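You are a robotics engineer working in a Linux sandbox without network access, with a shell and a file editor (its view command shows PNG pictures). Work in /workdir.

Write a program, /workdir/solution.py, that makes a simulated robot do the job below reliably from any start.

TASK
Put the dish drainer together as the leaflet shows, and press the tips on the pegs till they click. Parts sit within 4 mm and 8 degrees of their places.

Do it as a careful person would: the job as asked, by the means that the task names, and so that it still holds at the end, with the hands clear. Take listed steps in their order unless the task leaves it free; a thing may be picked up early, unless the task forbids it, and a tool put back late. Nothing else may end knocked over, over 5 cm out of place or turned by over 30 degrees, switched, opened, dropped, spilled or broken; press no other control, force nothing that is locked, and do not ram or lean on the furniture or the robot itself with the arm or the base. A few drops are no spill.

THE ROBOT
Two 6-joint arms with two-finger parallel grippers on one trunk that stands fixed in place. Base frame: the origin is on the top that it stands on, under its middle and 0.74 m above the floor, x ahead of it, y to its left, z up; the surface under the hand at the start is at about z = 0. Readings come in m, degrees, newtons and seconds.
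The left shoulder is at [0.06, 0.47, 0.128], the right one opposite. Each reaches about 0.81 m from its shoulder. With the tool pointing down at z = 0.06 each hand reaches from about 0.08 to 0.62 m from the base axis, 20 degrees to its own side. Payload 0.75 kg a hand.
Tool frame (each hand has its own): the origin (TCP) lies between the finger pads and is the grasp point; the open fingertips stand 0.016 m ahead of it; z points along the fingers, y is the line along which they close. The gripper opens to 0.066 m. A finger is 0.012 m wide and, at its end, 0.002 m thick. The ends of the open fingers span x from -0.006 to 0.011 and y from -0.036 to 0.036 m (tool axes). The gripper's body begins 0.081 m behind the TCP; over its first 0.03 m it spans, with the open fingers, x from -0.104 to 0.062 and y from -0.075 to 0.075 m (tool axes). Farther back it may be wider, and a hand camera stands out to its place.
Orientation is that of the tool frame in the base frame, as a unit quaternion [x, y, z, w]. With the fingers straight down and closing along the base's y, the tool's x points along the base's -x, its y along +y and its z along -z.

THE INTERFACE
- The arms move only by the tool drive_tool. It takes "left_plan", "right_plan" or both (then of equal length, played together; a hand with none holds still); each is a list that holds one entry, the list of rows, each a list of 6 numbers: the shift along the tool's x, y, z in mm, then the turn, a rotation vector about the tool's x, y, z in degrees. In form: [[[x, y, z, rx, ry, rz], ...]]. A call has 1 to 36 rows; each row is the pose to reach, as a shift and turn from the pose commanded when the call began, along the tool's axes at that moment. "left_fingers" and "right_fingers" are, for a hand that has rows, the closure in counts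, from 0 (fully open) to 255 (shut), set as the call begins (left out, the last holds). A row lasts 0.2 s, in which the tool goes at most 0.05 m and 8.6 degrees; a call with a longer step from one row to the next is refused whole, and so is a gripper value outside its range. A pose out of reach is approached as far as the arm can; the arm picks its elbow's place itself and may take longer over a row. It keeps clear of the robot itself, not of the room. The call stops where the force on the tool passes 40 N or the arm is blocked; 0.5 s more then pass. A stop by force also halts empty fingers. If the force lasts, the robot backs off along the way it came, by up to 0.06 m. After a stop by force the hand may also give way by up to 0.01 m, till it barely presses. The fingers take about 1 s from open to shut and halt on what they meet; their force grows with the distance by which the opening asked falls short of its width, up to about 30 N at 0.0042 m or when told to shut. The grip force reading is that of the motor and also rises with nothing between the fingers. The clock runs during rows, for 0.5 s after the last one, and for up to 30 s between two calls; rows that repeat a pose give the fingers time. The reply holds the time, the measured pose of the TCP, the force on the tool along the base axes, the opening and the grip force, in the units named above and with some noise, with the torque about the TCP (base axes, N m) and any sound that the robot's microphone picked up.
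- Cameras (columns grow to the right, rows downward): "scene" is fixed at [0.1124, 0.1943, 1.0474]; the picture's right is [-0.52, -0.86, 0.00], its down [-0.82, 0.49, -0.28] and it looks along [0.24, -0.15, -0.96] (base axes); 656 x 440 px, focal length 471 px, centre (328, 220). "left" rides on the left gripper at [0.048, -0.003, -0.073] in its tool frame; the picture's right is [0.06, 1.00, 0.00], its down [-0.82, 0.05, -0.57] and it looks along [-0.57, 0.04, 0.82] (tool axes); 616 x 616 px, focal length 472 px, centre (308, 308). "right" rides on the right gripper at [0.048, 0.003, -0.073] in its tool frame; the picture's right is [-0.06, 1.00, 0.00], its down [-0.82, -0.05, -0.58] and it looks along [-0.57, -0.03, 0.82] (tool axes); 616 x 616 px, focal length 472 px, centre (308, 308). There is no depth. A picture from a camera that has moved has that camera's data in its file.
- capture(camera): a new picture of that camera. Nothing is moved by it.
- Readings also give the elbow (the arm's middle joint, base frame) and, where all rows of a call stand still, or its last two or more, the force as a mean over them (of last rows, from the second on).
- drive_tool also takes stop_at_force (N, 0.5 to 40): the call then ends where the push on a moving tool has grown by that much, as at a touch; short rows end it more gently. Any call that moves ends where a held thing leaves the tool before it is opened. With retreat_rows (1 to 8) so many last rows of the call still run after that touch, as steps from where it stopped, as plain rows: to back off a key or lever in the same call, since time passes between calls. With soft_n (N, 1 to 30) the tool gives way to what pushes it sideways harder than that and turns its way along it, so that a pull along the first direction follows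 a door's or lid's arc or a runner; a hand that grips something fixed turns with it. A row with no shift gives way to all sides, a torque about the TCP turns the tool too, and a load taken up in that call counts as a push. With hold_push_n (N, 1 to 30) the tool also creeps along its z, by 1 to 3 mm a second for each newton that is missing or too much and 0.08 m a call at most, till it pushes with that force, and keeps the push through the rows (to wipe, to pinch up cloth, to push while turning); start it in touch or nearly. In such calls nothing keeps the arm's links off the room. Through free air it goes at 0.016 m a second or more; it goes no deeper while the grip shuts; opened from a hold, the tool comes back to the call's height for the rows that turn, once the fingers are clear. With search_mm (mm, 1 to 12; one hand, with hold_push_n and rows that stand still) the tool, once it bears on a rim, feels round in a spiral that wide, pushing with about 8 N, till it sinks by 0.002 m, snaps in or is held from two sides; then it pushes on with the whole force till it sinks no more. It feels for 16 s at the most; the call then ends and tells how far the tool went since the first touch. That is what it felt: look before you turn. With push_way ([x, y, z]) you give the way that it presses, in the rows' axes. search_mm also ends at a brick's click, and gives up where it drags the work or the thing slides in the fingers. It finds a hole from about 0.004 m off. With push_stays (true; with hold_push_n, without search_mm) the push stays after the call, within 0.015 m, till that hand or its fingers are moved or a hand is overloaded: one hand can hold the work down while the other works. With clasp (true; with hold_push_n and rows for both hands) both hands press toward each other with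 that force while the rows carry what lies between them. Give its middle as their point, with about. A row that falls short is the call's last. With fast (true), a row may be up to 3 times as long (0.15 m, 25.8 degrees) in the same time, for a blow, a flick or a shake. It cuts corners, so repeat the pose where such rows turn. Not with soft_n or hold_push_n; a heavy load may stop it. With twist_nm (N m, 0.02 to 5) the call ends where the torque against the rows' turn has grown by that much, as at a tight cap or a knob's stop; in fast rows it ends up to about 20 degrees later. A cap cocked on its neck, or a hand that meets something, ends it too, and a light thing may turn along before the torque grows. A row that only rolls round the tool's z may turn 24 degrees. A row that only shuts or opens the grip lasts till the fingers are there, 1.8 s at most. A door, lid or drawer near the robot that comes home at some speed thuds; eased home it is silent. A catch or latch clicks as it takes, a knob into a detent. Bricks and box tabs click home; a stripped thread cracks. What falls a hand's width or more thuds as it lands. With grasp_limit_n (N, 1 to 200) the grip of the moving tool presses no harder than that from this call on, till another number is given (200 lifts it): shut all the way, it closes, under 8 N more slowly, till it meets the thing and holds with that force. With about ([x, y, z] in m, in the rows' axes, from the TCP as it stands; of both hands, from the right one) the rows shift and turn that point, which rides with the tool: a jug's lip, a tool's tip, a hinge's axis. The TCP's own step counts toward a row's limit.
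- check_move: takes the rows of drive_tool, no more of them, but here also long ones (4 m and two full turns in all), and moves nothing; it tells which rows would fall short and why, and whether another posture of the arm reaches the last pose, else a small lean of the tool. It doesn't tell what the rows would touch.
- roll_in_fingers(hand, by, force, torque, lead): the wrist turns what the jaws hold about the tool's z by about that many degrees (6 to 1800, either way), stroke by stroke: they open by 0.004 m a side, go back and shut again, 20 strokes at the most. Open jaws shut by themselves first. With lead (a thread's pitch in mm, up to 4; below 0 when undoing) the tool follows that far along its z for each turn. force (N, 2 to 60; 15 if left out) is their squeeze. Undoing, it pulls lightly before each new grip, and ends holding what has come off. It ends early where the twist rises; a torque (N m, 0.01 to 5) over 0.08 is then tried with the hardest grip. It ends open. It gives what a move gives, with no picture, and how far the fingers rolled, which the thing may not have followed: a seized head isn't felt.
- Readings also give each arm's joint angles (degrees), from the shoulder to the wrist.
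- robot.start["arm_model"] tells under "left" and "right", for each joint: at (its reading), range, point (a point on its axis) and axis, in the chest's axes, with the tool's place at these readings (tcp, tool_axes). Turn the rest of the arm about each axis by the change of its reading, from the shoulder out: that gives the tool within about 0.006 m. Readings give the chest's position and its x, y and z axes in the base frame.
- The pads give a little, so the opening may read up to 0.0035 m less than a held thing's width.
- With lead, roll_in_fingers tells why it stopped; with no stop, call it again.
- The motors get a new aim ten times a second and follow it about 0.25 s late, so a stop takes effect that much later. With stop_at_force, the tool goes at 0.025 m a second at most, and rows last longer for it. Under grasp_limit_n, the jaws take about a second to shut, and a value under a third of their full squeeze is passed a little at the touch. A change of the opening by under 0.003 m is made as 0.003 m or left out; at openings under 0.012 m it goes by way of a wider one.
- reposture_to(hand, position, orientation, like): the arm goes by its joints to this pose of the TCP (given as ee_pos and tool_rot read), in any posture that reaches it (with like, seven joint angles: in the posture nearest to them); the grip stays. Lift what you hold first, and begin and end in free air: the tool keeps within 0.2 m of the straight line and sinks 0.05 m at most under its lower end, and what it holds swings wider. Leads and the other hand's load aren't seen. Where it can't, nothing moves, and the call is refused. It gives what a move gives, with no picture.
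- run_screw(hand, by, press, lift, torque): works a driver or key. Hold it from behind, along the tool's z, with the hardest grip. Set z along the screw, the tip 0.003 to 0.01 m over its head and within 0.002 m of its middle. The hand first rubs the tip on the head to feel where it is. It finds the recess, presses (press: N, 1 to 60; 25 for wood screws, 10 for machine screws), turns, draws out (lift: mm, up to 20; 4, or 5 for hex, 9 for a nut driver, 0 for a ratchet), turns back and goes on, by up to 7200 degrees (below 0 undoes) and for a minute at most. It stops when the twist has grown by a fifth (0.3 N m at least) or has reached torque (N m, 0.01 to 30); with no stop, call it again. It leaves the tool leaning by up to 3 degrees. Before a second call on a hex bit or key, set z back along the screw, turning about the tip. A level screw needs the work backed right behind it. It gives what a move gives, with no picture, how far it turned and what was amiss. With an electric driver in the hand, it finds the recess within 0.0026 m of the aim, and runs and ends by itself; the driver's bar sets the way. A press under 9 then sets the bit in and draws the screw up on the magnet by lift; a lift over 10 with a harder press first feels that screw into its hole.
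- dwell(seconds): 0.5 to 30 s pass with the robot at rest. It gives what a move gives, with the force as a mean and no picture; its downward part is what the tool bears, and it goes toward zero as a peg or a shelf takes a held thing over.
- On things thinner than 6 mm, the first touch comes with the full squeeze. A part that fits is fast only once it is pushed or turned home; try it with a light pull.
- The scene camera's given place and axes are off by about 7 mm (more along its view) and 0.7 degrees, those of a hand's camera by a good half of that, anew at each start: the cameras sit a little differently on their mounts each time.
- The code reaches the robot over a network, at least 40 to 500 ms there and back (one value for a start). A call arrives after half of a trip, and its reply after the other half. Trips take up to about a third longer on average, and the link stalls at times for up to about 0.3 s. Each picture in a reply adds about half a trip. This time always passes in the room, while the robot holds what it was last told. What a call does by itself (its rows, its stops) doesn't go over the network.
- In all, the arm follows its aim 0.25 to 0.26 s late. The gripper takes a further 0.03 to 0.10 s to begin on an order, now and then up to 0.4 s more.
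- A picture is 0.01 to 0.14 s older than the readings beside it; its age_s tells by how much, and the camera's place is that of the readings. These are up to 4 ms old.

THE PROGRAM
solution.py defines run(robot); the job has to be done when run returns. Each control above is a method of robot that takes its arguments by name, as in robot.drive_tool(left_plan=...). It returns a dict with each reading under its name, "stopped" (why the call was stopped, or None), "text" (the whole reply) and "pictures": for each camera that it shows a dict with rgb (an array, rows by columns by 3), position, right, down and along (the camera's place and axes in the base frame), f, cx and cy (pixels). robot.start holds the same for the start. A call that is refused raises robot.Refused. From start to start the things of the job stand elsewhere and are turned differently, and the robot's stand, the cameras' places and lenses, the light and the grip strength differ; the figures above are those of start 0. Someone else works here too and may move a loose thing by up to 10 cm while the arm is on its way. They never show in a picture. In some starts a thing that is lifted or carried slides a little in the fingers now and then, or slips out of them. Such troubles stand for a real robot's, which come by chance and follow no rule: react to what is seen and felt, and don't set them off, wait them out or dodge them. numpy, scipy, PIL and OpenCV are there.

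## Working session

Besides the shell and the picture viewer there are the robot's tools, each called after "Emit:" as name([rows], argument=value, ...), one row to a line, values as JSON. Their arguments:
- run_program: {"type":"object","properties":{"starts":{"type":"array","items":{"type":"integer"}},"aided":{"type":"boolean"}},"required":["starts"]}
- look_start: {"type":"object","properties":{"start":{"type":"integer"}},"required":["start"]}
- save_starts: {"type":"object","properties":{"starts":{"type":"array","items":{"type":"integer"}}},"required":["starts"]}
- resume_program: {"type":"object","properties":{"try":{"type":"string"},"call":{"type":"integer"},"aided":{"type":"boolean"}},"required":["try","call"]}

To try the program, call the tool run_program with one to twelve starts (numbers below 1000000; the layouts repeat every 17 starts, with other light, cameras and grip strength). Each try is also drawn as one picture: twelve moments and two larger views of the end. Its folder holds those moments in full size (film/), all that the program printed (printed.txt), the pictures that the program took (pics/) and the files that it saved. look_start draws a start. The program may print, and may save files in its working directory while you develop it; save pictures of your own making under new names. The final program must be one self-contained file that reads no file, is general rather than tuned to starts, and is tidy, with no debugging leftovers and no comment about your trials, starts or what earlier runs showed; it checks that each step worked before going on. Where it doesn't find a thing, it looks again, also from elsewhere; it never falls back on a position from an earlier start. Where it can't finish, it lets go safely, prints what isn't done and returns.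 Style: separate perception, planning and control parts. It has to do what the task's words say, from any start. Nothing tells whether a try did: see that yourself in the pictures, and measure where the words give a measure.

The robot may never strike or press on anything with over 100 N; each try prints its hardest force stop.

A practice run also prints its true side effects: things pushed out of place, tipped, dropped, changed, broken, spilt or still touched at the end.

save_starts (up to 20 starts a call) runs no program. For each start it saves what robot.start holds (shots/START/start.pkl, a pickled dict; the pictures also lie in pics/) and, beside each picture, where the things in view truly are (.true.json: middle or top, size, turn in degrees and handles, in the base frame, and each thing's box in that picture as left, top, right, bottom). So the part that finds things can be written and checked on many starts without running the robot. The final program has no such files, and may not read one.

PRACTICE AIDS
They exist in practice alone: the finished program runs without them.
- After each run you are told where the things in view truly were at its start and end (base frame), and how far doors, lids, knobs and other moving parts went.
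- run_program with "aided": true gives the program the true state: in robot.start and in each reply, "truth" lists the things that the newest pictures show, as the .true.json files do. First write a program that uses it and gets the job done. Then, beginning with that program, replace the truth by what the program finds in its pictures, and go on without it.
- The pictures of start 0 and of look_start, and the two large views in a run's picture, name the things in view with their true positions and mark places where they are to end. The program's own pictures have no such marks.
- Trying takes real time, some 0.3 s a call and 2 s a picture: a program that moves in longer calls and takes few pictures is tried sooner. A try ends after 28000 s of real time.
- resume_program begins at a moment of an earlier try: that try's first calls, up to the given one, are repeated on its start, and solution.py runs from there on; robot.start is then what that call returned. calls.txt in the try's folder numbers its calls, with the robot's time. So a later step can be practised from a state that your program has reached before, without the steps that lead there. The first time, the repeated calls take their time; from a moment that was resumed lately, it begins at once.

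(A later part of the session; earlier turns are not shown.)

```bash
# The job: the leaflet's steps in their order, each checked before the next.
# ======================================================================================

class Job:
    def __init__(self, robot):
        self.world = World(robot)
        self.crew = Crew(robot, self.world)
        self.scout = Scout(self.crew)
        self.fitted = {}

    def steps(self):
        """(kind, seat) for each part. Of the pegs, those far from the holder come first."""
        world = self.world

        def on_base(x, y, top):
            return Seat('base', pose(np.array([x, y, FLOOR_Z]) * MM), top - FLOOR_Z)
        for x, kind in zip(HOOP_SOCKETS, ['tall hoop'] * 2 + ['low hoop'] * 2):
            yield kind, on_base(x, 0, SOCKET_Z)
        yield 'cup', on_base(*CUP_FRAME, FRAME_Z)
        yield 'divider', Seat('cup', pose((0, 0, 3 * MM)), 86)
        shoulder = world.linkages[self.crew.free_sides(world.pose('peg holder')[:3, 3])[0]].shoulder
        seats = [on_base(x, y, SOCKET_Z) for x, y in PEG_SOCKETS]
        for seat in sorted(seats, key=lambda seat: -np.linalg.norm(seat.pose(world)[:3, 3] - shoulder)):
            yield 'peg', seat
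        for peg in [name for name in self.fitted if world.kinds[name] == 'peg']:
            yield 'tip', Seat(peg, pose((0, 0, 108 * MM)), 10)

    def depth_of(self, name):
        return (HOLDER_SOCKET_Z - HOLDER_Z) * MM if self.world.belief.parent[name] else 0.0

    def choose(self, kind, seat):
        world, best = self.world, None
        for name in [name for name in world.known() if world.kinds[name] == kind and name not in self.fitted]:
            for arm in self.crew.arms.values():
                best = plan_transfer(arm.planner, name, world.pose(name), self.depth_of(name), seat,
                                     best.cost if best else np.inf) or best
        if best is None:
            raise Failed(f'no hand can bring a {kind} to its place')
        return best

    def fit(self, kind, seat):
        world = self.world
        for _ in range(4):
            try:
                self.scout.review()
                plan = self.choose(kind, seat)
                note('=====', plan.name, plan.side, 'lean %.0f cost %.1f' % (180 - lean_of(plan.grasp.tool), plan.cost))  # dev
                errand = Errand(self.crew, plan)
                errand.take(self.depth_of(plan.name))
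                errand.put()
                score = world.see_chain(self.crew.look(other(plan.side)), plan.name)
                note('final', plan.name, score, step_of(inverse(seat.local @ errand.turned) @ world.belief.local[plan.name]) * [1000, 1000, 1000, 57, 57, 57])  # dev
                self.fitted[plan.name] = seat
                return
            except Failed as trouble:
                print(trouble)
                note('FAILED', trouble)  # dev
                if world.load(plan.side):
                    raise
                arm = self.crew.arms[plan.side]
                arm.set_gap(plan.grasp.wide)
                arm.slide(arm.tool @ pose((0, 0, -0.04)))
                world.claims = {side: [] for side in SIDES}
                if isinstance(trouble, Missing) and not self.scout.check(world.chain(trouble.name)[0]):
                    self.scout.find(world.chain(trouble.name)[0])
            finally:
                world.claims = {side: [] for side in SIDES}
        raise Failed(f'a {kind} could not be fitted')

    def do(self):
        if not self.world.ever_found:
            self.scout.survey()
        for number, (kind, seat) in enumerate(self.steps()):
            if number >= len(self.fitted):
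                checkpoint(self)  # dev
                self.fit(kind, seat)
        for side in SIDES:
            self.crew.park(side)


def run(robot):
    try:
        Job(robot).do()
    except Failed as trouble:
        print(f'Not finished: {trouble}.')
EOF
python - <<'EOF'
p='/workdir/src/e_world.py'; s=open(p).read()
s=s.replace('''    def slack(self, name):
        """How far a thing may have shifted unnoticed, for where it is."""
        kind, parent = self.kinds[name], self.belief.parent[name]
        turning = np.array([1, 1, 0.002 if kind in ROUND else 1])
''','''    def freedom(self, name):
        """For each of its axes, whether a turn about it makes any difference to a thing."""
        return np.array([1, 1, 0.002 if self.kinds[name] in ROUND else 1])

    def slack(self, name):
        """How far a thing may have shifted unnoticed, for where it is."""
        parent, turning = self.belief.parent[name], self.freedom(name)
''')
open(p,'w').write(s)
EOF
cat > dev/harness.py <<'EOF'


# ---------------------------------------------------------------- dev harness
import pickle, time, sys, traceback, os
np.set_printoptions(precision=2, suppress=True, linewidth=220)
LOGF = open('log.txt', 'w')
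T0 = time.time()
def note(*a):
    print(*a, file=LOGF, flush=True)
log = note
CALLS, MOVES, SEEN, META, ROB = [], [], [], [], []
class Counted:
    def __init__(s, robot, n=0): s.robot, s.n, s.start, s.Refused, s.truth, s.t = robot, n, robot.start, robot.Refused, robot.start.get('truth'), 0
    def __getattr__(s, k):
        if k.startswith('__'): raise AttributeError(k)
        f = getattr(s.robot, k)
        def g(**kw):
            s.n += 1
            try: r = f(**kw)
            except s.Refused as e: log('   REFUSED', s.n, k, e); raise
            if r.get('truth'): s.truth = r['truth']
            s.t = r.get('t', s.t)
            extra = [l for l in r['text'].split('\n') if l and not l.startswith(('left_', 'right_', 'chest', 't:', 'left joints', 'right joints'))]
            if k != 'capture' and (extra or r.get('stopped')): log('   call', s.n, k, r.get('stopped'), extra)
            return r
        return g
_call = Arm.call
def call(self, control, **a):
    try: _call(self, control, **a)
    finally:
        r, s = self.reply, self.side
        CALLS.append((ROB[0].n, s, r['t'], self.aim_is_sure, self.aim.copy(), self.world.belief.angles[s].copy(), r[s + '_force'], r[s + '_ft_torque'], r[s + '_finger_gap'], self.world.load(s), r[s + '_joint angles']))
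Arm.call = call
_locate = locate
QUIET = [0]
def locate(shot, shape, expected, covariance, covers=(), *a, **k):
    m = _locate(shot, shape, expected, covariance, covers, *a, **k)
    if QUIET[0] or not hasattr(shot, 'number'): return m
    names = {id(v): n for n, v in SHAPES.items()}
    d = step_of(inverse(expected) @ m.M)
    if m.seen > 0: log('     pic', shot.number, shot.camera, names[id(shape)], 'score %.2f seen %.0f share %.2f strain %.1f' % (m.score, m.seen, m.share, m.strain), d[:3] * 1000, np.degrees(d[3:]))
    SEEN.append((shot.number, names[id(shape)], expected, covariance, m.M, m.score, [(names.get(id(c)), T) for c, T in covers if id(c) in names]))
    return m
_sightings = sightings
def sightings(world, shot, rest, *a, **k):
    QUIET[0] += 1
    try: out = _sightings(world, shot, rest, *a, **k)
    finally: QUIET[0] -= 1
    log('     search', shot.number, shot.camera, rest.kind, ' '.join('%.2f/%.2f(%.0f,%.0f,%.0f)' % (m.score, m.share, *T[:2, 3] * 1000, yaw_of(T)) for m, T in out[:4]))
    return out
_develop = World.develop
NPIC = [0]
def develop(self, camera, picture):
    shot = _develop(self, camera, picture); NPIC[0] += 1; shot.number = NPIC[0]
    cv2.imwrite('s%03d.png' % shot.number, shot.rgb[..., ::-1])
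    META.append((shot.number, {k: v for k, v in picture.items() if k != 'rgb'}, camera, cv2.imencode('.png', shot.blocked)[1], self.pose('picture'), ROB[0].n, ROB[0].truth, {n: (self.kinds[n], self.pose(n)) for n in self.known()}, {s: (self.belief.joints(s), self.gaps[s]) for s in SIDES}))
    return shot
World.develop = develop
def flush():
    pickle.dump((META, SEEN), open('seen.pkl', 'wb')); pickle.dump((MOVES, CALLS), open('moves.pkl', 'wb'))
def show(tag, arm, goal, point=(0, 0, 0)):
    log(' ', tag, 'c%d t%.0f' % (ROB[0].n, arm.reply['t']), 'miss', (apply(arm.tool, point) - apply(goal, point)) * 1000, np.degrees(turn_vector(arm.tool[:3, :3] @ goal[:3, :3].T)).round(1), 'F', arm.reply[arm.side + '_force'], 'gap', arm.reply[arm.side + '_finger_gap'])
def checkpoint(job):
    w = job.world; n = ROB[0].n
    state = dict(start={k: v for k, v in ROB[0].start.items()}, n=n,
                 belief={k: v for k, v in vars(w.belief).items() if k != 'linkages'},
                 world={k: v for k, v in vars(w).items() if k not in ('linkages', 'belief')},
                 arms={s: {k: v for k, v in vars(a).items() if k not in ('robot', 'world', 'linkage', 'planner')} for s, a in job.crew.arms.items()},
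                 fitted={k: (s.parent, s.local, s.depth / MM) for k, s in job.fitted.items()})
    pickle.dump(state, open('ck%d.pkl' % n, 'wb')); log('CHECKPOINT', n, 'real %.0f' % (time.time() - T0), 'sim %.0f' % ROB[0].t); flush()
def make_job(robot):
    robot = Counted(robot); ROB[:] = [robot]
    if robot.start.get('t', 1) == 0 and 'arm_model' in robot.start: return Job(robot)
    state = pickle.load(open(open('/workdir/dev/resume.txt').read().strip(), 'rb'))
    robot.start, robot.n = state['start'], state['n']
    job = Job(robot); vars(job.world.belief).update(state['belief']); vars(job.world).update(state['world'])
    for s, a in job.crew.arms.items(): vars(a).update(state['arms'][s])
    job.fitted = {k: Seat(*v) for k, v in state['fitted'].items()}
    return job
def run(robot):
    job = make_job(robot)
    try: job.do()
    except Failed as trouble: print('Not finished:', trouble); log('NOT FINISHED', trouble)
    except Exception: log(traceback.format_exc()); raise
    finally:
        log('END real %.0f sim %.0f calls %d pics %d' % (time.time() - T0, ROB[0].t, ROB[0].n, NPIC[0])); flush()
EOF
sed -i 's/    n,p,cam,blk,T=meta/    n,p,cam,blk,T=meta[:5]/' dev/see.py
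./build.sh dev/harness.py; cat runs/012*/calls.txt | head -5
```

```text
2192 solution.py
1 1.9 s reposture_to
2 2.7 s drive_tool
3 3.4 s drive_tool
4 4.2 s drive_tool
5 4.9 s drive_tool
```

Emit:
run_program(starts=[1,2])

```text
start 1: the program ran to its end; ended at 771 s after 429 calls; force stops 1, the hardest at 45 N; side effects: dr peg0 is still touched; dr tip2 is still touched; picture: runs/013_start1/film.png
truly, at the start (base frame, m): drainer base middle [0.241, 0.068, 0.017], turned 162.0 degrees; tall plate hoop middle [0.453, 0.335, 0.072], turned -89.0 degrees; tall plate hoop middle [0.455, 0.255, 0.072], turned -89.0 degrees; low plate hoop middle [0.452, 0.375, 0.054], turned -89.0 degrees; low plate hoop middle [0.454, 0.295, 0.054], turned -89.0 degrees; glass peg middle [0.487, -0.121, 0.077], turned -91.0 degrees; glass peg middle [0.486, -0.166, 0.077], turned -91.0 degrees; glass peg middle [0.485, -0.211, 0.077], turned -91.0 degrees; cutlery cup middle [0.261, -0.344, 0.045], turned 122.0 degrees; cup divider middle [0.484, -0.26, 0.074], turned -91.0 degrees; peg tip middle [0.262, -0.472, 0.011], turned 91.0 degrees; peg tip middle [0.41, -0.11, 0.011], turned -75.0 degrees; peg tip middle [0.426, -0.423, 0.011], turned -1.0 degrees; peg holder middle [0.485, -0.196, 0.021], turned -91.0 degrees; drainer leaflet middle [0.648, 0.141, 0.133], turned -84.0 degrees; hoop holder middle [0.453, 0.315, 0.021], turned -89.0 degrees
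truly, at the end (base frame, m): drainer base middle [0.241, 0.068, 0.017], turned 162.0 degrees; tall plate hoop middle [0.36, 0.028, 0.068], turned 161.0 degrees; tall plate hoop middle [0.329, 0.039, 0.068], turned 162.0 degrees; low plate hoop middle [0.297, 0.049, 0.05], turned 162.0 degrees; low plate hoop middle [0.267, 0.059, 0.05], turned 162.0 degrees; glass peg middle [0.194, 0.032, 0.073], turned -52.0 degrees; glass peg middle [0.154, 0.155, 0.073], turned -34.0 degrees; cutlery cup middle [0.13, 0.066, 0.059], turned 162.0 degrees; cup divider middle [0.13, 0.065, 0.074], turned -18.0 degrees; peg tip middle [0.228, 0.125, 0.133], turned -49.0 degrees; peg tip middle [0.154, 0.155, 0.133], turned -3.0 degrees; peg tip middle [0.201, 0.011, 0.034], turned 113.0 degrees; hoop holder middle [0.449, 0.317, 0.021], turned -87.0 degrees; peg holder middle [0.483, -0.197, 0.021], turned -92.0 degrees; drainer leaflet middle [0.648, 0.141, 0.133], turned -84.0 degrees
the right arm stopped: stopped in row 2 (right hand): the force on the tool passed its limit at 45 N (the readings are from after the stop); the commanded pose is now the measured one
Not finished: the right arm stopped: stopped in row 2 (right hand): the force on the tool passed its limit at 45 N (the readings are from after the stop); the commanded pose is now the measured one

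start 2: the program ran to its end; ended at 807 s after 417 calls; force stops 0; side effects: dr tip2 is still touched; picture: runs/013_start2/film.png
truly, at the start (base frame, m): drainer base middle [0.249, 0.063, 0.017], turned 11.0 degrees; tall plate hoop middle [0.327, 0.381, 0.072], turned -96.0 degrees; tall plate hoop middle [0.319, 0.302, 0.072], turned -96.0 degrees; low plate hoop middle [0.332, 0.421, 0.054], turned -96.0 degrees; low plate hoop middle [0.323, 0.341, 0.054], turned -96.0 degrees; glass peg middle [0.457, -0.128, 0.077], turned -90.0 degrees; glass peg middle [0.457, -0.173, 0.077], turned -90.0 degrees; glass peg middle [0.456, -0.218, 0.077], turned -90.0 degrees; cutlery cup middle [0.335, -0.384, 0.045], turned -79.0 degrees; cup divider middle [0.456, -0.267, 0.074], turned -90.0 degrees; peg tip middle [0.291, -0.264, 0.011], turned 83.0 degrees; peg tip middle [0.304, -0.137, 0.011], turned -143.0 degrees; peg tip middle [0.317, -0.225, 0.011], turned 72.0 degrees; peg holder middle [0.456, -0.203, 0.021], turned -90.0 degrees; hoop holder middle [0.325, 0.361, 0.021], turned -96.0 degrees; drainer leaflet middle [0.635, 0.102, 0.133], turned -97.0 degrees
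truly, at the end (base frame, m): drainer base middle [0.249, 0.063, 0.017], turned 11.0 degrees; tall plate hoop middle [0.129, 0.039, 0.068], turned -169.0 degrees; tall plate hoop middle [0.16, 0.045, 0.068], turned -169.0 degrees; low plate hoop middle [0.224, 0.058, 0.05], turned -169.0 degrees; low plate hoop middle [0.192, 0.051, 0.05], turned -169.0 degrees; glass peg middle [0.289, 0.02, 0.073], turned -64.0 degrees; glass peg middle [0.368, 0.028, 0.091], turned -78.0 degrees; glass peg middle [0.268, 0.118, 0.073], turned -51.0 degrees; cutlery cup middle [0.345, 0.122, 0.059], turned -168.0 degrees; cup divider middle [0.346, 0.121, 0.074], turned -168.0 degrees; peg tip middle [0.291, -0.264, 0.011], turned 83.0 degrees; peg tip middle [0.269, 0.118, 0.133], turned -134.0 degrees; peg tip middle [0.368, 0.027, 0.158], turned 40.0 degrees; drainer leaflet middle [0.635, 0.102, 0.133], turned -97.0 degrees; peg holder middle [0.453, -0.206, 0.021], turned -89.0 degrees; hoop holder middle [0.323, 0.362, 0.021], turned -96.0 degrees
the tip 1 doesn't go into its seat
Not finished: the tip 1 doesn't go into its seat
```

```bash
cd /workdir; head -75 runs/013_start1/log.txt | cut -c1-175; grep -h 'CHECKP\|END' runs/013_start1/log.txt | tr '\n' ';'
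```

```text
     search 1 scene base 0.59/1.00(249,66,162) 0.41/1.00(249,66,-19) 0.23/1.00(320,38,-19) 0.23/1.00(320,38,162)
     search 1 scene leaflet 0.42/1.00(658,127,-86) 0.33/1.00(567,146,-86) 0.28/0.98(658,0,-86) 0.26/1.00(640,274,-82)
     search 1 scene hoop holder 0.53/1.00(457,295,84) 0.32/1.00(457,254,84) 0.25/0.92(488,274,0) 0.23/1.00(509,-204,90)
     search 1 scene peg holder 0.51/1.00(498,-204,-105) 0.51/1.00(488,-194,-88) 0.37/1.00(488,-204,91) 0.20/0.52(498,264,-179)
     search 1 scene cup 0.41/0.73(137,64,155) 0.40/1.00(266,-351,118) 0.33/0.82(166,164,70) 0.32/0.82(359,100,70)
     search 1 scene tip 0.46/1.00(264,-480,0) 0.44/1.00(426,-433,0) 0.33/1.00(415,-121,0) 0.10/0.95(446,207,0)
     search 1 scene tip 0.44/1.00(426,-433,0) 0.33/1.00(415,-121,0) 0.33/1.00(259,-469,0) 0.14/0.60(535,347,0)
     search 1 scene tip 0.33/1.00(259,-469,0) 0.33/1.00(415,-121,0) 0.16/1.00(420,-422,0) 0.17/0.50(530,259,0)
     pic 2 left base score 0.55 seen 7362 share 0.93 strain 3.4 [19.78 -7.35  6.49] [ 0.89 -2.01 -0.27]
     pic 2 left base score 0.29 seen 7644 share 0.93 strain 5.8 [-19.89   9.19   6.83] [-1.61  1.96 -0.2 ]
     pic 2 left base score 0.55 seen 7362 share 0.93 strain 3.4 [19.78 -7.35  6.49] [ 0.89 -2.01 -0.27]
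     pic 3 left base score 0.54 seen 7926 share 1.00 strain 0.6 [-0.09  0.04 -0.13] [0.03 0.07 0.02]
     pic 4 left base score 0.55 seen 6541 share 0.87 strain 0.7 [0.21 0.89 0.67] [-0.13  0.12  0.1 ]
     pic 5 left base score 0.62 seen 6379 share 0.62 strain 2.3 [-0.93 -0.8  -1.22] [-0.26 -0.01 -0.09]
     pic 6 left base score 0.55 seen 5819 share 0.67 strain 4.1 [-0.84 -0.7   0.36] [ 0.11  0.13 -0.01]
     pic 7 left base score 0.64 seen 8060 share 0.73 strain 2.3 [-0.19 -0.02  0.1 ] [0.05 0.14 0.03]
     pic 8 right base score 0.55 seen 7376 share 0.92 strain 8.2 [  2.07 -18.72  -4.24] [-1.37  1.44  0.03]
     pic 9 right base score 0.64 seen 6796 share 0.68 strain 8.1 [ 5.32  3.17 -0.15] [-0.72  0.14 -0.29]
     pic 10 right base score 0.57 seen 6589 share 0.80 strain 16.1 [-9.89 -2.06  2.48] [ 0.05  0.27 -0.85]
     pic 11 right base score 0.59 seen 7406 share 0.83 strain 7.4 [ 0.09 -0.48  0.77] [ 0.05 -0.16  0.13]
     pic 12 right base score 0.66 seen 7881 share 0.80 strain 4.6 [ 0.49 -0.33  0.1 ] [ 0.05 -0.16  0.04]
     pic 13 left hoop holder score 0.57 seen 2581 share 0.78 strain 4.8 [ 0.56 -2.15  0.26] [-0.14  0.11 -0.18]
     pic 14 right peg holder score 0.54 seen 2121 share 0.75 strain 15.0 [ 1.34 -0.25 -2.82] [-0.31 -0.07  0.19]
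     pic 14 right peg holder score 0.33 seen 2177 share 0.75 strain 13.0 [-1.26  0.08 -2.65] [0.12 0.   0.3 ]
     pic 14 right peg holder score 0.54 seen 2129 share 0.75 strain 15.4 [ 1.35 -0.22 -2.86] [-0.31 -0.07  0.19]
     pic 15 right cup score 0.74 seen 2022 share 1.00 strain 17.7 [-2.62  3.04  0.81] [0.16 0.   0.79]
     pic 16 right tip score 0.80 seen 215 share 1.00 strain 0.2 [-0.05 -0.93 -0.08] [-0.  0.  0.]
     pic 17 right tip score 0.73 seen 263 share 1.00 strain 0.5 [-0.54 -1.07 -0.27] [-0.02  0.    0.  ]
     pic 18 right tip score 0.77 seen 214 share 1.00 strain 0.4 [-0.3  -0.95 -0.26] [-0.02  0.01 -0.  ]
     pic 19 left hoop holder score 0.61 seen 2146 share 0.78 strain 0.8 [-0.37 -0.19 -0.08] [-0.03 -0.01 -0.04]
     pic 19 left tall hoop score 0.70 seen 608 share 0.85 strain 0.3 [-0.09 -0.04  0.09] [ 0.1  -0.17  0.1 ]
     pic 19 left low hoop score 0.17 seen 379 share 0.78 strain 2.6 [ 0.07  0.21 -0.18] [-0.09  1.73 -0.01]
     pic 19 left tall hoop score 0.15 seen 569 share 0.85 strain 3.8 [-0.45  0.29 -0.11] [-0.11  1.63 -0.08]
     pic 19 left low hoop score 0.53 seen 384 share 0.80 strain 0.2 [-0.11  0.03 -0.05] [-0.01 -0.07 -0.1 ]
     pic 19 left tall hoop score 0.52 seen 532 share 0.84 strain 0.6 [-0.28  0.04  0.01] [-0.04  0.27 -0.05]
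     pic 19 left low hoop score 0.25 seen 366 share 0.80 strain 0.7 [ 0.13 -0.13  0.09] [ 0.07 -0.73  0.08]
     pic 19 left tall hoop score 0.21 seen 396 share 0.65 strain 1.9 [-0.33 -0.12 -0.01] [ 0.02  1.26 -0.09]
     pic 19 left low hoop score 0.62 seen 264 share 0.67 strain 0.1 [ 0.09  0.04 -0.04] [-0.01 -0.02 -0.02]
tallness {'hoop 1': 0.5283859995276362, 'hoop 2': -0.3860339429970062, 'hoop 3': 0.26524383565572957, 'hoop 4': -0.40771377254095}
CHECKPOINT 47 real 77 sim 100
     pic 20 scene base score 0.58 seen 2786 share 1.00 strain 0.6 [-0.03 -0.08 -0.82] [-0.03 -0.   -0.11]
     pic 20 scene leaflet score 0.41 seen 3239 share 1.00 strain 3.6 [-0.01 -0.9   1.22] [-0.16 -0.06 -0.06]
     pic 20 scene hoop holder score 0.57 seen 510 share 0.63 strain 0.1 [ 0.03  0.43 -0.26] [0.02 0.02 0.  ]
     pic 20 scene peg holder score 0.64 seen 330 share 0.50 strain 0.2 [ 1.1  -0.12  0.06] [-0.01 -0.01 -0.24]
     pic 20 scene cup score 0.56 seen 110 share 0.40 strain 0.3 [ 0.46 -1.26 -0.21] [-0.02 -0.01 -0.02]
     pic 20 scene tip score 0.36 seen 48 share 1.00 strain 0.0 [ 0.31  0.36 -0.02] [ 0.01 -0.01  0.  ]
===== hoop 3 left lean 12 cost 0.1
     pic 21 left hoop holder score 0.51 seen 1264 share 0.35 strain 1.6 [-0.88 -0.59  0.17] [ 0.14 -0.05  0.19]
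     pic 21 left tall hoop score 0.46 seen 632 share 0.62 strain 0.7 [ 0.27 -0.08  0.14] [ 0.07  0.07 -0.12]
  at c54 t113 miss [ 0.73  0.46 -0.77] [ 0.1 -0.3 -0.2] F [0.7, -0.1, 3.9] gap 0.0236
  closed c55 t115 miss [ 0.85  0.68 -1.4 ] [ 0.1 -0.  -0.4] F [-1.3, -1.3, 2.4] gap 0.0047
     pic 22 left tall hoop score 0.51 seen 346 share 0.32 strain 2.7 [2.89 0.35 1.54] [ 0.46 -0.91  0.23]
     pic 23 left base score 0.64 seen 2546 share 0.22 strain 0.7 [0.4  1.25 0.02] [ 0.03  0.02 -0.08]
     pic 23 left tall hoop score 0.75 seen 336 share 0.34 strain 1.5 [-2.87  1.98  0.96] [0.76 1.61 0.04]
     pic 24 right base score 0.63 seen 3487 share 0.40 strain 4.3 [ 0.23 -1.25  0.57] [ 0.02 -0.04  0.03]
     pic 24 right tall hoop score 0.66 seen 976 share 0.92 strain 34.1 [-0.4  -2.82 -0.84] [-2.64  0.2   0.1 ]
     pic 24 right tall hoop score 0.69 seen 973 share 0.92 strain 1.1 [ 0.84 -2.62 -1.15] [-2.75  0.02  1.21]
  rel sd [0.8  0.27 0.18] {'base': [0.6385054624160732, 0.6312175455034397], 'hoop 3': [0.7491641595024957, 0.6899376616679676]}
  over c72 t154 miss [ 0.62 -0.05  2.9 ] [ 0.1 -0.1 -0. ] F [-2.9, 2.3, -3.8] gap 0.0047
  tap c73 t156 miss [-0.11  0.48 -6.31] [ 0.1 -0.1 -0. ] F [5.9, -8.2, 2.1] gap 0.0047
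  down c74 t157 miss [ 0.27  0.29 -0.24] [-0.1 -0.  -0. ] F [0.7, -1.5, 6.0] gap 0.0047
  open c75 t159 miss [ 0.75  0.5  -0.42] [-0.1 -0.1 -0. ] F [0.9, -0.3, -0.2] gap 0.0138
     pic 25 right base score 0.63 seen 3509 share 0.40 strain 1.2 [ 0.34 -0.25 -0.1 ] [ 0.04 -0.03  0.01]
     pic 25 right tall hoop score 0.69 seen 876 share 0.83 strain 0.6 [-0.03  0.16  0.02] [ 0.36 -0.97 -1.09]
final hoop 3 0.69117030867996 [-0.04  0.16  0.02  0.36 -0.97 -1.08]
CHECKPOINT 77 real 131 sim 161
     pic 26 scene base score 0.56 seen 1638 share 0.59 strain 0.4 [-0.73 -0.2  -0.58] [-0.03  0.03  0.04]
     pic 26 scene leaflet score 0.41 seen 3172 share 0.98 strain 2.3 [-0.03 -0.59  1.29] [-0.08 -0.05 -0.05]
     pic 26 scene hoop holder score 0.57 seen 665 share 0.82 strain 0.3 [ 0.49  0.92 -0.49] [ 0.05  0.02 -0.05]
     pic 26 scene peg holder score 0.63 seen 405 share 0.61 strain 0.1 [ 0.71  0.12 -0.09] [-0.    0.01  0.04]
     pic 26 scene cup score 0.41 seen 445 share 1.00 strain 0.2 [ 0.66 -0.54 -0.32] [-0.02  0.01 -0.01]
     pic 26 scene tip score 0.45 seen 45 share 1.00 strain 0.0 [-0.15  0.34 -0.18] [0.01 0.   0.  ]
     pic 26 scene tip score 0.45 seen 42 share 1.00 strain 0.0 [ 0.5   0.37 -0.07] [ 0.01 -0.01  0.01]
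===== hoop 1 left lean 0 cost 0.0
     pic 27 left hoop holder score 0.58 seen 1688 share 0.51 strain 2.4 [0.3  1.07 0.18] [ 0.12  0.15 -0.09]
CHECKPOINT 47 real 77 sim 100;CHECKPOINT 77 real 131 sim 161;CHECKPOINT 108 real 194 sim 222;CHECKPOINT 134 real 236 sim 266;CHECKPOINT 159 real 280 sim 317;CHECKPOINT 184 real 324 sim 361;CHECKPOINT 226 real 410 sim 436;CHECKPOINT 253 real 458 sim 483;CHECKPOINT 286 real 518 sim 540;CHECKPOINT 321 real 575 sim 594;CHECKPOINT 348 real 633 sim 639;CHECKPOINT 376 real 697 sim 687;END real 855 sim 771 calls 429 pics 92;
```

```bash
cd /workdir; for s in 1 2; do grep -v '^     pic\|CHECKP\|search\|^  at \|closed\|rel sd\|open' runs/013_start$s/log.txt | sed 's/ gap.*//; s/ t[0-9]* miss//' | cut -c1-130; done
```

```text
tallness {'hoop 1': 0.5283859995276362, 'hoop 2': -0.3860339429970062, 'hoop 3': 0.26524383565572957, 'hoop 4': -0.40771377254095}
===== hoop 3 left lean 12 cost 0.1
  over c72 [ 0.62 -0.05  2.9 ] [ 0.1 -0.1 -0. ] F [-2.9, 2.3, -3.8]
  tap c73 [-0.11  0.48 -6.31] [ 0.1 -0.1 -0. ] F [5.9, -8.2, 2.1]
  down c74 [ 0.27  0.29 -0.24] [-0.1 -0.  -0. ] F [0.7, -1.5, 6.0]
final hoop 3 0.69117030867996 [-0.04  0.16  0.02  0.36 -0.97 -1.08]
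===== hoop 1 left lean 0 cost 0.0
  over c102 [0.69 0.5  2.94] [ 0.1 -0.1 -0. ] F [0.8, -2.5, -3.8]
  tap c103 [ 1.33 -0.47 -2.44] [-0.1 -0.2  0. ] F [8.3, -12.0, 3.5]
  wiggle c104 [ 0.83 -1.05 -5.73] [-0.4 -0.1  0.2] F [9.1, -14.4, 1.4]
  down c105 [ 1.34 -1.25  0.69] [-0.6 -0.3  0. ] F [2.1, -2.2, 3.1]
final hoop 1 0.6681243248242726 [ 0.06  0.16  0.11 -0.14 -0.01  0.1 ]
===== hoop 4 left lean 12 cost 0.2
  over c128 [ 0.01 -0.38  2.06] [-0.1 -0.  -0.1] F [3.0, -2.5, -3.0]
  tap c129 [ 1.06 -0.88 -3.77] [-0.6 -0.4  0. ] F [0.7, -1.2, 4.0]
  wiggle c130 [-0.1  -0.32 -5.32] [-0.3 -0.2  0.1] F [2.9, -2.9, -3.6]
  down c131 [ 0.8  -1.63 -0.2 ] [-0.7 -0.4  0.3] F [0.3, -0.6, 3.7]
final hoop 4 0.5378235137972261 [-0.34 -0.27 -0.36 -0.67 -0.99 -0.11]
===== hoop 2 left lean 0 cost 0.0
  over c154 [-0.08  0.62  2.04] [ 0.3 -0.   0.3] F [2.7, -9.1, -0.6]
  tap c155 [ 1.57  0.3  -6.67] [ 0.1 -0.  -0.1] F [-0.1, -1.5, 3.9]
  down c156 [ 1.98  0.28 -0.29] [ 0.1 -0.  -0.2] F [2.9, -2.1, 8.7]
final hoop 2 0.6253690234650272 [-0.04 -0.34 -0.04  0.36  2.51 -0.04]
===== cup right lean 10 cost 0.1
  over c178 [-0.07 -0.53  3.8 ] [-0.2  0.   0.2] F [-1.1, -5.9, -5.0]
  tap c179 [-0.34  1.13 -3.7 ] [ 0.4 -0.2  0. ] F [0.1, 1.6, 3.4]
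  wiggle c180 [-0.42  0.65 -8.87] [0.3 0.1 0.2] F [0.7, 10.8, 0.4]
  down c181 [-0.14  1.16  1.48] [ 0.6 -0.  -0. ] F [0.1, 4.4, 5.9]
final cup 0.622549114235665 [ 0.49 -0.93  1.04 -0.15 -0.07  0.05]
===== divider right lean 40 cost 1.6
  over c206 [0.32 0.18 1.84] [-0.1  0.1  0.1] F [3.1, 5.7, -1.3]
  tap c207 [ 0.5   1.01 -3.67] [ 0.3 -0.2 -0.1] F [6.8, 17.5, 5.4]
  wiggle c208 [-0.92  0.79 -2.4 ] [ 0.3 -0.2 -0.5] F [6.1, 14.5, 3.6]
  wiggle c209 [0.24 0.68 2.4 ] [ 0.8 -0.4 -0.3] F [-4.2, -12.6, -4.8]
  over c215 [-2.14 -3.   -3.99] [-0.8  0.5 -0. ] F [2.7, 7.7, 2.1]
  tap c216 [ 0.12 -0.03 -5.42] [ 0.3 -0.2  0.3] F [7.3, 18.3, 4.3]
  down c217 [ 0.02  0.52 62.57] [ 0.4 -0.2  0.2] F [6.1, 15.5, 2.1]
  down c218 [-0.78  0.09 43.15] [0.3 0.  0.3] F [2.3, 4.9, 2.8]
  down c219 [-1.02  0.3  28.41] [0.4 0.  0.4] F [0.0, 0.7, 4.2]
  wiggle c220 [-1.84 -0.81 22.29] [-0.1  0.   0.3] F [3.5, 5.2, -1.1]
  down c221 [-1.32 -0.02  8.36] [ 0.2 -0.1  0.4] F [0.1, -0.5, 3.8]
  wiggle c222 [-2.19 -0.86  1.89] [-0.1  0.1  0.1] F [6.1, 14.8, 0.1]
  down c223 [-2.09 -1.03 -0.6 ] [0.2 0.1 0.5] F [1.2, 3.4, 4.3]
final divider 0.7226828257157991 [ 0.03 -0.11 -1.55  1.07 -0.25  1.32]
===== peg 3 right lean 30 cost 0.6
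  over c248 [ 0.37 -0.3   3.46] [-0.1  0.1  0.2] F [1.3, 11.1, 1.1]
  tap c249 [ 1.6   1.5  -7.51] [ 0.4 -0.2 -0. ] F [2.2, 8.4, 2.4]
  down c250 [1.07 5.17 0.44] [ 1.1 -0.3  0.2] F [2.3, 8.8, 8.5]
final peg 3 0.55109337580353 [-0.36  1.   -1.39  1.56 -0.44 -0.  ]
===== peg 2 right lean 30 cost 0.6
  over c276 [0.48 0.19 5.8 ] [-0.  -0.2  0.2] F [-1.9, -8.3, -3.6]
  tap c277 [ 0.55  4.62 -0.78] [ 0.9 -0.  -0. ] F [2.5, 8.2, 7.9]
  wiggle c278 [ 0.04 -0.18 -2.11] [ 0.3  0.1 -0. ] F [-0.5, -6.4, -2.7]
  wiggle c279 [ 0.59 -0.75 -2.22] [ 0.2 -0.1  0.1] F [0.4, -3.3, -1.3]
  over c281 [0.23 0.61 3.58] [ 0.1 -0.2  0.1] F [0.2, -1.3, 1.1]
  tap c282 [ 2.    1.53 -5.54] [ 0.5  0.  -0.3] F [0.5, 2.2, 4.0]
  down c283 [ 1.94  1.74 -0.75] [ 0.4 -0.3 -0.1] F [1.6, 4.1, 6.0]
final peg 2 0.6565248569025606 [ 1.16  0.31 -1.07  1.    0.62  0.  ]
===== peg 1 right lean 10 cost 0.1
  over c309 [-0.18 -0.04  3.59] [-0.1  0.1  0.1] F [1.9, 8.4, -0.6]
  tap c310 [ 0.9   3.96 -0.52] [ 0.8 -0.3  0.2] F [1.1, 3.3, 7.8]
  wiggle c311 [ 0.9   1.93 -1.77] [ 0.6 -0.3 -0.1] F [3.2, 10.2, 0.9]
  wiggle c312 [ 1.36  1.64 -2.19] [ 0.7 -0.4 -0.1] F [2.7, 10.0, 1.8]
  over c316 [ 0.63 -0.11  3.23] [ 0.1 -0.2  0.1] F [-1.2, -4.6, -0.9]
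  tap c317 [-0.12  1.32 -5.95] [ 0.1  0.1 -0.2] F [0.7, 1.6, 3.8]
  down c318 [ 0.19  1.14 -0.55] [ 0.  -0.1  0.3] F [0.0, 3.7, 7.8]
final peg 1 0.5144370319877831 [ 0.2  -0.16 -3.17  1.03  1.74  0.  ]
===== tip 3 right lean 30 cost 3.0
  over c339 [0.21 0.7  2.23] [-0.2 -0.4  0. ] F [-2.3, -10.7, -1.6]
  tap c340 [-0.13  1.54 -3.8 ] [ 0.5 -0.3  0.1] F [1.3, 14.6, 5.8]
  press 4 c341 [-1.17 -2.11  4.38] [-0.6  0.   0.2] F [-0.4, 0.5, 6.4]
  press 8 c342 [-1.18 -2.51  3.09] [-0.8  0.   0.1] F [-1.4, -3.9, 9.4]
  press 12 c343 [-0.47 -1.82  1.69] [-0.8 -0.   0.2] F [-2.0, -4.1, 14.9]
   call 344 drive_tool None ['heard: snap']
  press 16 c344 [-0.79 -2.49 -2.66] [-1.3  0.4  0.2] F [-0.7, 3.9, 20.3]
clicked True
final tip 3 0.8262187186066658 [-0.06 -0.07 -2.46 -0.31  0.91 -0.  ]
===== tip 1 right lean 30 cost 3.0
  over c368 [-0.23  0.68  2.57] [ 0.2 -0.1  0.2] F [0.4, 0.2, -1.3]
  tap c369 [ 0.54  1.21 -5.39] [ 0.5 -0.1  0. ] F [1.6, 9.7, 7.0]
  press 4 c370 [ 0.47 -1.09  3.35] [ 0.1 -0.3 -0.2] F [1.2, 10.1, 8.1]
  press 8 c371 [-0.3  -2.51  2.53] [-0.3  0.  -0.1] F [-1.3, 4.0, 12.8]
   call 372 drive_tool None ['heard: snap']
  press 12 c372 [-0.7  -3.24 -1.97] [-0.9  0.2 -0.1] F [-0.3, -3.9, 12.4]
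clicked True
final tip 1 0.8172528576420165 [-0.54 -0.13 -1.61  1.17 -1.55 -0.  ]
===== tip 2 right lean 0 cost 1.7
  over c399 [-0.69  0.07  2.58] [-0.   0.2 -0.1] F [1.6, 10.6, 2.2]
  tap c400 [1.03 1.19 0.57] [ 1.  -0.4  0.2] F [2.6, 11.4, 8.4]
  wiggle c401 [1.31 0.74 0.46] [ 1.1 -0.2 -0.1] F [3.5, 10.8, 7.8]
  wiggle c402 [ 2.61 -1.08  0.64] [ 0.7 -0.3  0.1] F [1.3, 0.9, 2.9]
  over c404 [ 0.42 -0.34  3.54] [-0.5 -0.  -0.1] F [-2.8, -13.7, -4.6]
  tap c405 [-0.38  1.89 -1.4 ] [ 1.  -0.1  0.4] F [2.9, 11.8, 7.5]
  wiggle c406 [ 0.8   1.54 -2.01] [ 0.9 -0.4 -0.1] F [3.4, 10.5, 6.5]
  wiggle c407 [-0.1   1.48 -2.3 ] [ 1.  -0.1  0. ] F [3.4, 9.1, 5.5]
  over c413 [-0.21 -0.4   1.87] [-0.1 -0.1 -0.1] F [2.3, 5.1, -2.1]
  tap c414 [-0.5   1.57 -0.47] [ 0.9 -0.3  0.4] F [1.7, 6.1, 7.9]
  wiggle c415 [-0.6   0.79 -0.75] [ 0.7 -0.3  0.3] F [3.9, 12.6, 3.9]
  wiggle c416 [ 0.78  0.59 -1.05] [ 0.7 -0.3  0.5] F [3.5, 12.4, 3.9]
  over c418 [-0.8  -0.05  3.18] [-0.1  0.3  0.4] F [0.6, 2.0, -6.2]
  tap c419 [ 0.33  0.32 -2.1 ] [ 0.4 -0.2  0.3] F [0.3, 1.4, 3.5]
  wiggle c420 [-2.16  0.58 -4.4 ] [ 0.4 -0.1  0.3] F [2.4, 12.1, 1.9]
  press 4 c421 [-2.6  -2.69  5.12] [-0.4  0.   0.3] F [-0.6, -2.6, 0.0]
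  press 8 c422 [-2.75 -4.15 -1.42] [-1.5  0.3  0.4] F [-1.4, -3.9, 1.5]
  press 12 c423 [ -2.96  -4.54 -12.96] [-2.6  0.5  0.4] F [-0.3, 0.6, 3.7]
  press 16 c424 [ -2.86  -4.86 -31.35] [-3.2  0.8  0.5] F [-1.0, 1.3, 3.1]
  press 20 c425 [  2.88  -8.58 -53.47] [-4.3  0.9  0.1] F [0.7, -5.4, 3.5]
  press 24 c426 [  7.42 -10.05 -80.09] [-4.7  1.1 -0.7] F [1.8, 0.3, 4.8]
  press 28 c427 [  9.95  -5.69 -99.12] [-4.   0.5 -1.1] F [4.8, 0.9, 15.6]
  press 32 c428 [ 10.87  -3.15 -99.77] [-3.1  0.3 -1.3] F [4.1, -6.2, 37.9]
   call 429 drive_tool stopped in row 2 (right hand): the force on the tool passed its limit at 45 N (the readings are from after 
FAILED the right arm stopped: stopped in row 2 (right hand): the force on the tool passed its limit at 45 N (the readings are from
NOT FINISHED the right arm stopped: stopped in row 2 (right hand): the force on the tool passed its limit at 45 N (the readings ar
END real 855 sim 771 calls 429 pics 92
tallness {'hoop 1': 0.6258250112585204, 'hoop 2': -0.38795272255894975, 'hoop 3': 0.46070130772735296, 'hoop 4': -0.29789972698596
===== hoop 3 left lean 0 cost 0.0
  over c69 [-0.68 -0.2   2.79] [0.2 0.2 0. ] F [-2.7, 10.1, -4.0]
  tap c70 [ 0.12  0.96 -8.11] [-0.  -0.  -0.1] F [0.6, -3.3, 2.1]
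  down c71 [-0.15 -0.53 -0.73] [-0.2  0.  -0. ] F [0.7, -1.2, 8.2]
final hoop 3 0.6229709019105392 [-0.1   0.03  0.58  0.75  3.18 -0.05]
===== hoop 1 left lean 12 cost 0.1
  over c97 [0.02 0.72 2.28] [0.1 0.1 0. ] F [2.3, -4.5, 1.7]
  tap c98 [ 0.06  1.2  -8.4 ] [ 0.2  0.1 -0.2] F [-0.5, -0.7, 2.8]
  down c99 [-1.06 -0.37 -0.8 ] [ 0.1  0.3 -0.1] F [1.4, -1.6, 8.1]
final hoop 1 0.6542238217761134 [-0.18 -0.07 -0.47 -0.05 -0.33 -0.26]
===== hoop 2 left lean 12 cost 0.1
  over c120 [-0.31  0.09  4.35] [-0.1 -0.1  0.1] F [0.1, -2.3, 3.5]
  tap c121 [-0.8   0.29 -6.61] [-0.1  0.1 -0.1] F [0.1, -1.7, 3.4]
  down c122 [-1.1  -0.43 -0.22] [-0.3  0.2 -0.2] F [1.7, -1.6, 8.0]
final hoop 2 0.5948328144487717 [-0.34 -0.12 -0.3  -0.33  0.18 -0.19]
===== hoop 4 left lean 0 cost 0.0
  over c147 [0.5  0.55 3.59] [ 0.2 -0.1  0.2] F [-3.4, 6.1, -3.6]
  tap c148 [-0.21 -0.75 -4.37] [-0.2 -0.   0.2] F [0.8, -1.9, 4.5]
  down c149 [ 0.23 -0.7  -2.67] [-0.1 -0.   0. ] F [0.9, -0.7, 3.1]
final hoop 4 0.5817909299305137 [ 0.44  0.24 -0.32 -1.12 -0.28  0.19]
===== cup right lean 40 cost 1.3
  over c175 [ 0.2  -0.67  2.46] [-0.2  0.1  0.1] F [4.1, 6.7, -0.4]
  tap c176 [ 0.35 -0.62 -8.89] [-0.2  0.1 -0.1] F [2.3, 4.1, 3.0]
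  down c177 [0.72 1.54 0.81] [ 0.3  0.2 -0.2] F [3.1, 2.3, 8.4]
final cup 0.774223449482377 [ 1.25  0.48  0.81 -0.1  -0.11 -0.35]
===== divider right lean 70 cost 4.7
  over c206 [ 0.61 -0.28  3.23] [-0.1 -0.1  0. ] F [-1.6, -12.1, -3.8]
  tap c207 [ 0.57 -1.01 -7.68] [-0.2 -0.1 -0.2] F [3.2, 17.1, 1.5]
  down c208 [ 0.89 -0.57 54.86] [-0.3 -0.2  0.1] F [1.4, 6.3, 2.5]
  down c209 [ 0.6  -0.64 32.73] [-0.3 -0.1  0.1] F [1.1, 5.9, 2.7]
  down c210 [ 1.11 -0.29 14.66] [ 0.  -0.1 -0.1] F [0.1, 1.4, 3.7]
  down c211 [ 1.21 -0.18 -1.4 ] [-0. -0. -0.] F [0.0, 2.6, 4.1]
final divider 0.7275789177950972 [ 0.1   1.05 -1.28 -0.1  -0.57 -0.05]
===== peg 3 right lean 30 cost 0.6
  over c237 [-0.69 -0.23  1.09] [-0.1  0.1 -0. ] F [4.4, 15.9, 1.3]
  tap c238 [ 0.69  1.7  -6.07] [ 0.5 -0.2  0.1] F [0.4, 5.8, 3.8]
  down c239 [0.56 1.13 0.65] [ 0.7 -0.2 -0.1] F [0.9, 3.1, 4.0]
final peg 3 0.7025425265027568 [-0.83 -0.04 -1.71  0.33  1.06  0.  ]
===== peg 2 right lean 20 cost 0.3
  over c261 [0.04 0.52 2.69] [-0.  -0.   0.2] F [-3.3, -5.0, -4.2]
  tap c262 [ 2.27  4.05 -2.13] [ 0.8 -0.5  0. ] F [7.9, 13.7, 6.4]
  wiggle c263 [ 1.06  2.21 -6.71] [ 0.3 -0.1 -0.2] F [7.7, 13.0, 1.6]
  down c264 [2.57 3.01 0.77] [ 0.5 -0.5  0. ] F [4.6, 7.8, 2.2]
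final peg 2 0.4837660103248637 [ 0.11 -0.08 -2.53  0.11  2.68  0.  ]
===== peg 1 right lean 10 cost 0.1
  over c288 [-0.05  1.26  3.64] [ 0.2 -0.   0.2] F [2.8, 6.1, 3.6]
  tap c289 [-0.21 -1.   -6.51] [-0.2 -0.2 -0.3] F [-1.3, -5.0, -0.4]
  down c290 [-0.25  0.45  0.92] [ 0.2 -0.1 -0.1] F [-0.8, 0.6, 4.6]
final peg 1 0.5976475374646905 [-0.78 -0.38 -0.86  0.84  1.99  0.  ]
===== tip 3 left lean 30 cost 2.9
  over c315 [-0.4   0.29  3.08] [ 0.   0.2 -0.2] F [4.6, -5.6, 0.1]
  tap c316 [ 2.65 -3.8   0.67] [-1.2 -0.7  0.2] F [0.4, -1.1, 9.3]
  wiggle c317 [ 1.8  -3.39  1.12] [-0.9 -0.8 -0. ] F [5.4, -4.0, 4.6]
  wiggle c318 [ 2.74 -3.13  0.77] [-1.1 -0.8 -0. ] F [5.4, -4.5, 4.3]
  over c319 [ 0.08 -0.37  2.97] [0.1 0.2 0.2] F [0.3, -0.6, -6.0]
  tap c320 [ 1.83 -3.59 -1.07] [-1.  -0.6  0. ] F [-0.9, -1.6, 7.4]
  wiggle c321 [ 0.84 -1.6  -1.55] [-0.8 -0.7 -0.2] F [4.7, -5.4, 2.3]
  wiggle c322 [ 2.73 -2.25 -1.89] [-0.7 -0.7 -0.1] F [5.9, -5.1, 1.5]
  over c330 [0.19 0.11 3.62] [-0.  -0.2 -0.3] F [5.7, -5.8, 0.2]
  tap c331 [ 2.41 -1.8  -2.4 ] [-0.5 -0.8 -0. ] F [2.3, -1.6, 6.0]
  wiggle c332 [ 1.09 -1.29 -2.65] [-0.3 -0.5  0.2] F [5.4, -4.2, 1.8]
  wiggle c333 [ 1.54 -1.32 -2.69] [-0.3 -0.6  0.1] F [5.1, -5.1, 2.9]
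  over c334 [-0.03 -0.28  3.32] [-0.  -0.2 -0. ] F [-0.4, -0.8, -5.5]
  tap c335 [ 1.48 -2.58 -2.81] [-0.6 -0.6 -0.1] F [0.1, -1.2, 6.7]
  wiggle c336 [ 2.   -0.75 -2.6 ] [-0.3 -0.3  0. ] F [5.9, -5.0, 2.2]
  wiggle c337 [ 2.12 -1.34 -2.68] [-0.5 -0.3  0.2] F [5.8, -5.2, 2.0]
  over c342 [ 0.66 -0.04  2.67] [ 0.3 -0.1  0.2] F [-3.7, 7.7, -3.3]
  tap c343 [ 0.33 -1.5  -4.84] [-0.6 -0.1 -0. ] F [-1.2, -1.6, 6.4]
  press 4 c344 [-2.12  0.52  3.7 ] [ 0.1  0.5 -0.4] F [0.1, -2.5, 7.3]
  press 8 c345 [-2.49  0.5   2.96] [ 0.   0.6 -0.4] F [-0.6, -1.6, 11.7]
  press 12 c346 [-1.26  1.36  2.24] [ 0.3  0.4 -0.4] F [1.8, -1.9, 16.7]
  press 16 c347 [-1.05  1.66  1.38] [ 0.4  0.3 -0.4] F [0.5, -1.6, 21.3]
   call 348 drive_tool None ['heard: snap']
  press 20 c348 [-1.44  3.98 -3.02] [ 0.9  0.8 -0.6] F [0.1, -1.4, 23.5]
clicked True
final tip 3 0.8189074595649699 [ 0.22  0.8  -0.04  0.59  1.19  0.  ]
===== tip 1 right lean 20 cost 2.5
  over c376 [ 0.16 -0.79  2.76] [-0.2  0.   0.1] F [-1.2, -1.7, -1.5]
  tap c377 [3.02 4.44 0.06] [ 1.4 -0.8 -0.1] F [6.8, 8.7, 10.3]
  wiggle c378 [2.13 2.02 0.2 ] [ 0.8 -0.8  0.1] F [6.8, 11.2, 4.9]
  wiggle c379 [3.59 1.52 0.17] [ 0.5 -0.7 -0.2] F [7.2, 10.7, 5.5]
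  over c382 [0.6  0.06 2.38] [-0. -0.  0.] F [6.3, 10.1, 2.0]
  tap c383 [1.66 1.48 0.1 ] [ 0.6 -0.4 -0.1] F [8.7, 12.6, 5.7]
  wiggle c384 [1.11 0.69 0.4 ] [ 0.7 -0.6  0.1] F [3.6, 5.4, 3.0]
  wiggle c385 [2.82 1.25 0.29] [ 0.6 -0.6 -0.2] F [8.6, 11.0, 5.5]
  over c394 [0.98 0.98 3.7 ] [ 0.2 -0.2 -0.1] F [5.7, 8.5, 3.1]
  tap c395 [0.89 3.29 0.88] [ 1.4 -0.6  0. ] F [6.0, 10.4, 10.9]
  wiggle c396 [-0.25  2.03  1.04] [ 1.  -0.6  0.2] F [0.3, 0.1, 3.2]
  wiggle c397 [0.59 1.54 1.14] [ 1.  -0.7  0.2] F [3.0, 4.8, 5.0]
  over c400 [0.58 0.08 1.87] [-0.  -0.2 -0. ] F [7.8, 11.7, 2.9]
  tap c401 [1.37 4.4  0.99] [ 1.2 -0.6  0.4] F [4.5, 7.0, 9.8]
  wiggle c402 [0.11 0.94 1.03] [ 0.7 -0.4  0.2] F [-0.1, -2.1, 1.0]
  wiggle c403 [2.42 1.35 1.14] [ 0.8 -0.6  0.2] F [7.9, 11.9, 6.3]
  over c408 [ 0.02 -0.03  3.01] [ 0.1  0.2 -0.2] F [-7.2, -15.0, -4.2]
  tap c409 [0.93 2.96 0.31] [ 1.  -0.8  0.1] F [8.3, 13.0, 6.9]
  wiggle c410 [0.64 2.96 0.21] [ 1.  -0.8  0.2] F [7.6, 12.5, 6.0]
  wiggle c411 [0.36 1.34 0.38] [ 0.7 -0.7  0.1] F [3.0, 3.3, 2.9]
  over c413 [-0.27  0.55  3.26] [-0.2 -0.1  0. ] F [-9.4, -15.2, -4.2]
  tap c414 [ 0.85  2.79 -1.59] [ 0.5 -0.4  0.1] F [7.9, 13.6, 6.6]
  wiggle c415 [ 0.25  0.42 -2.41] [ 0.3 -0.2 -0. ] F [-2.5, -5.5, 0.4]
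  wiggle c416 [ 1.61  0.43 -2.31] [ 0.4 -0.3 -0. ] F [1.4, 1.7, 2.3]
FAILED the tip 1 doesn't go into its seat
NOT FINISHED the tip 1 doesn't go into its seat
END real 916 sim 806 calls 417 pics 92
```

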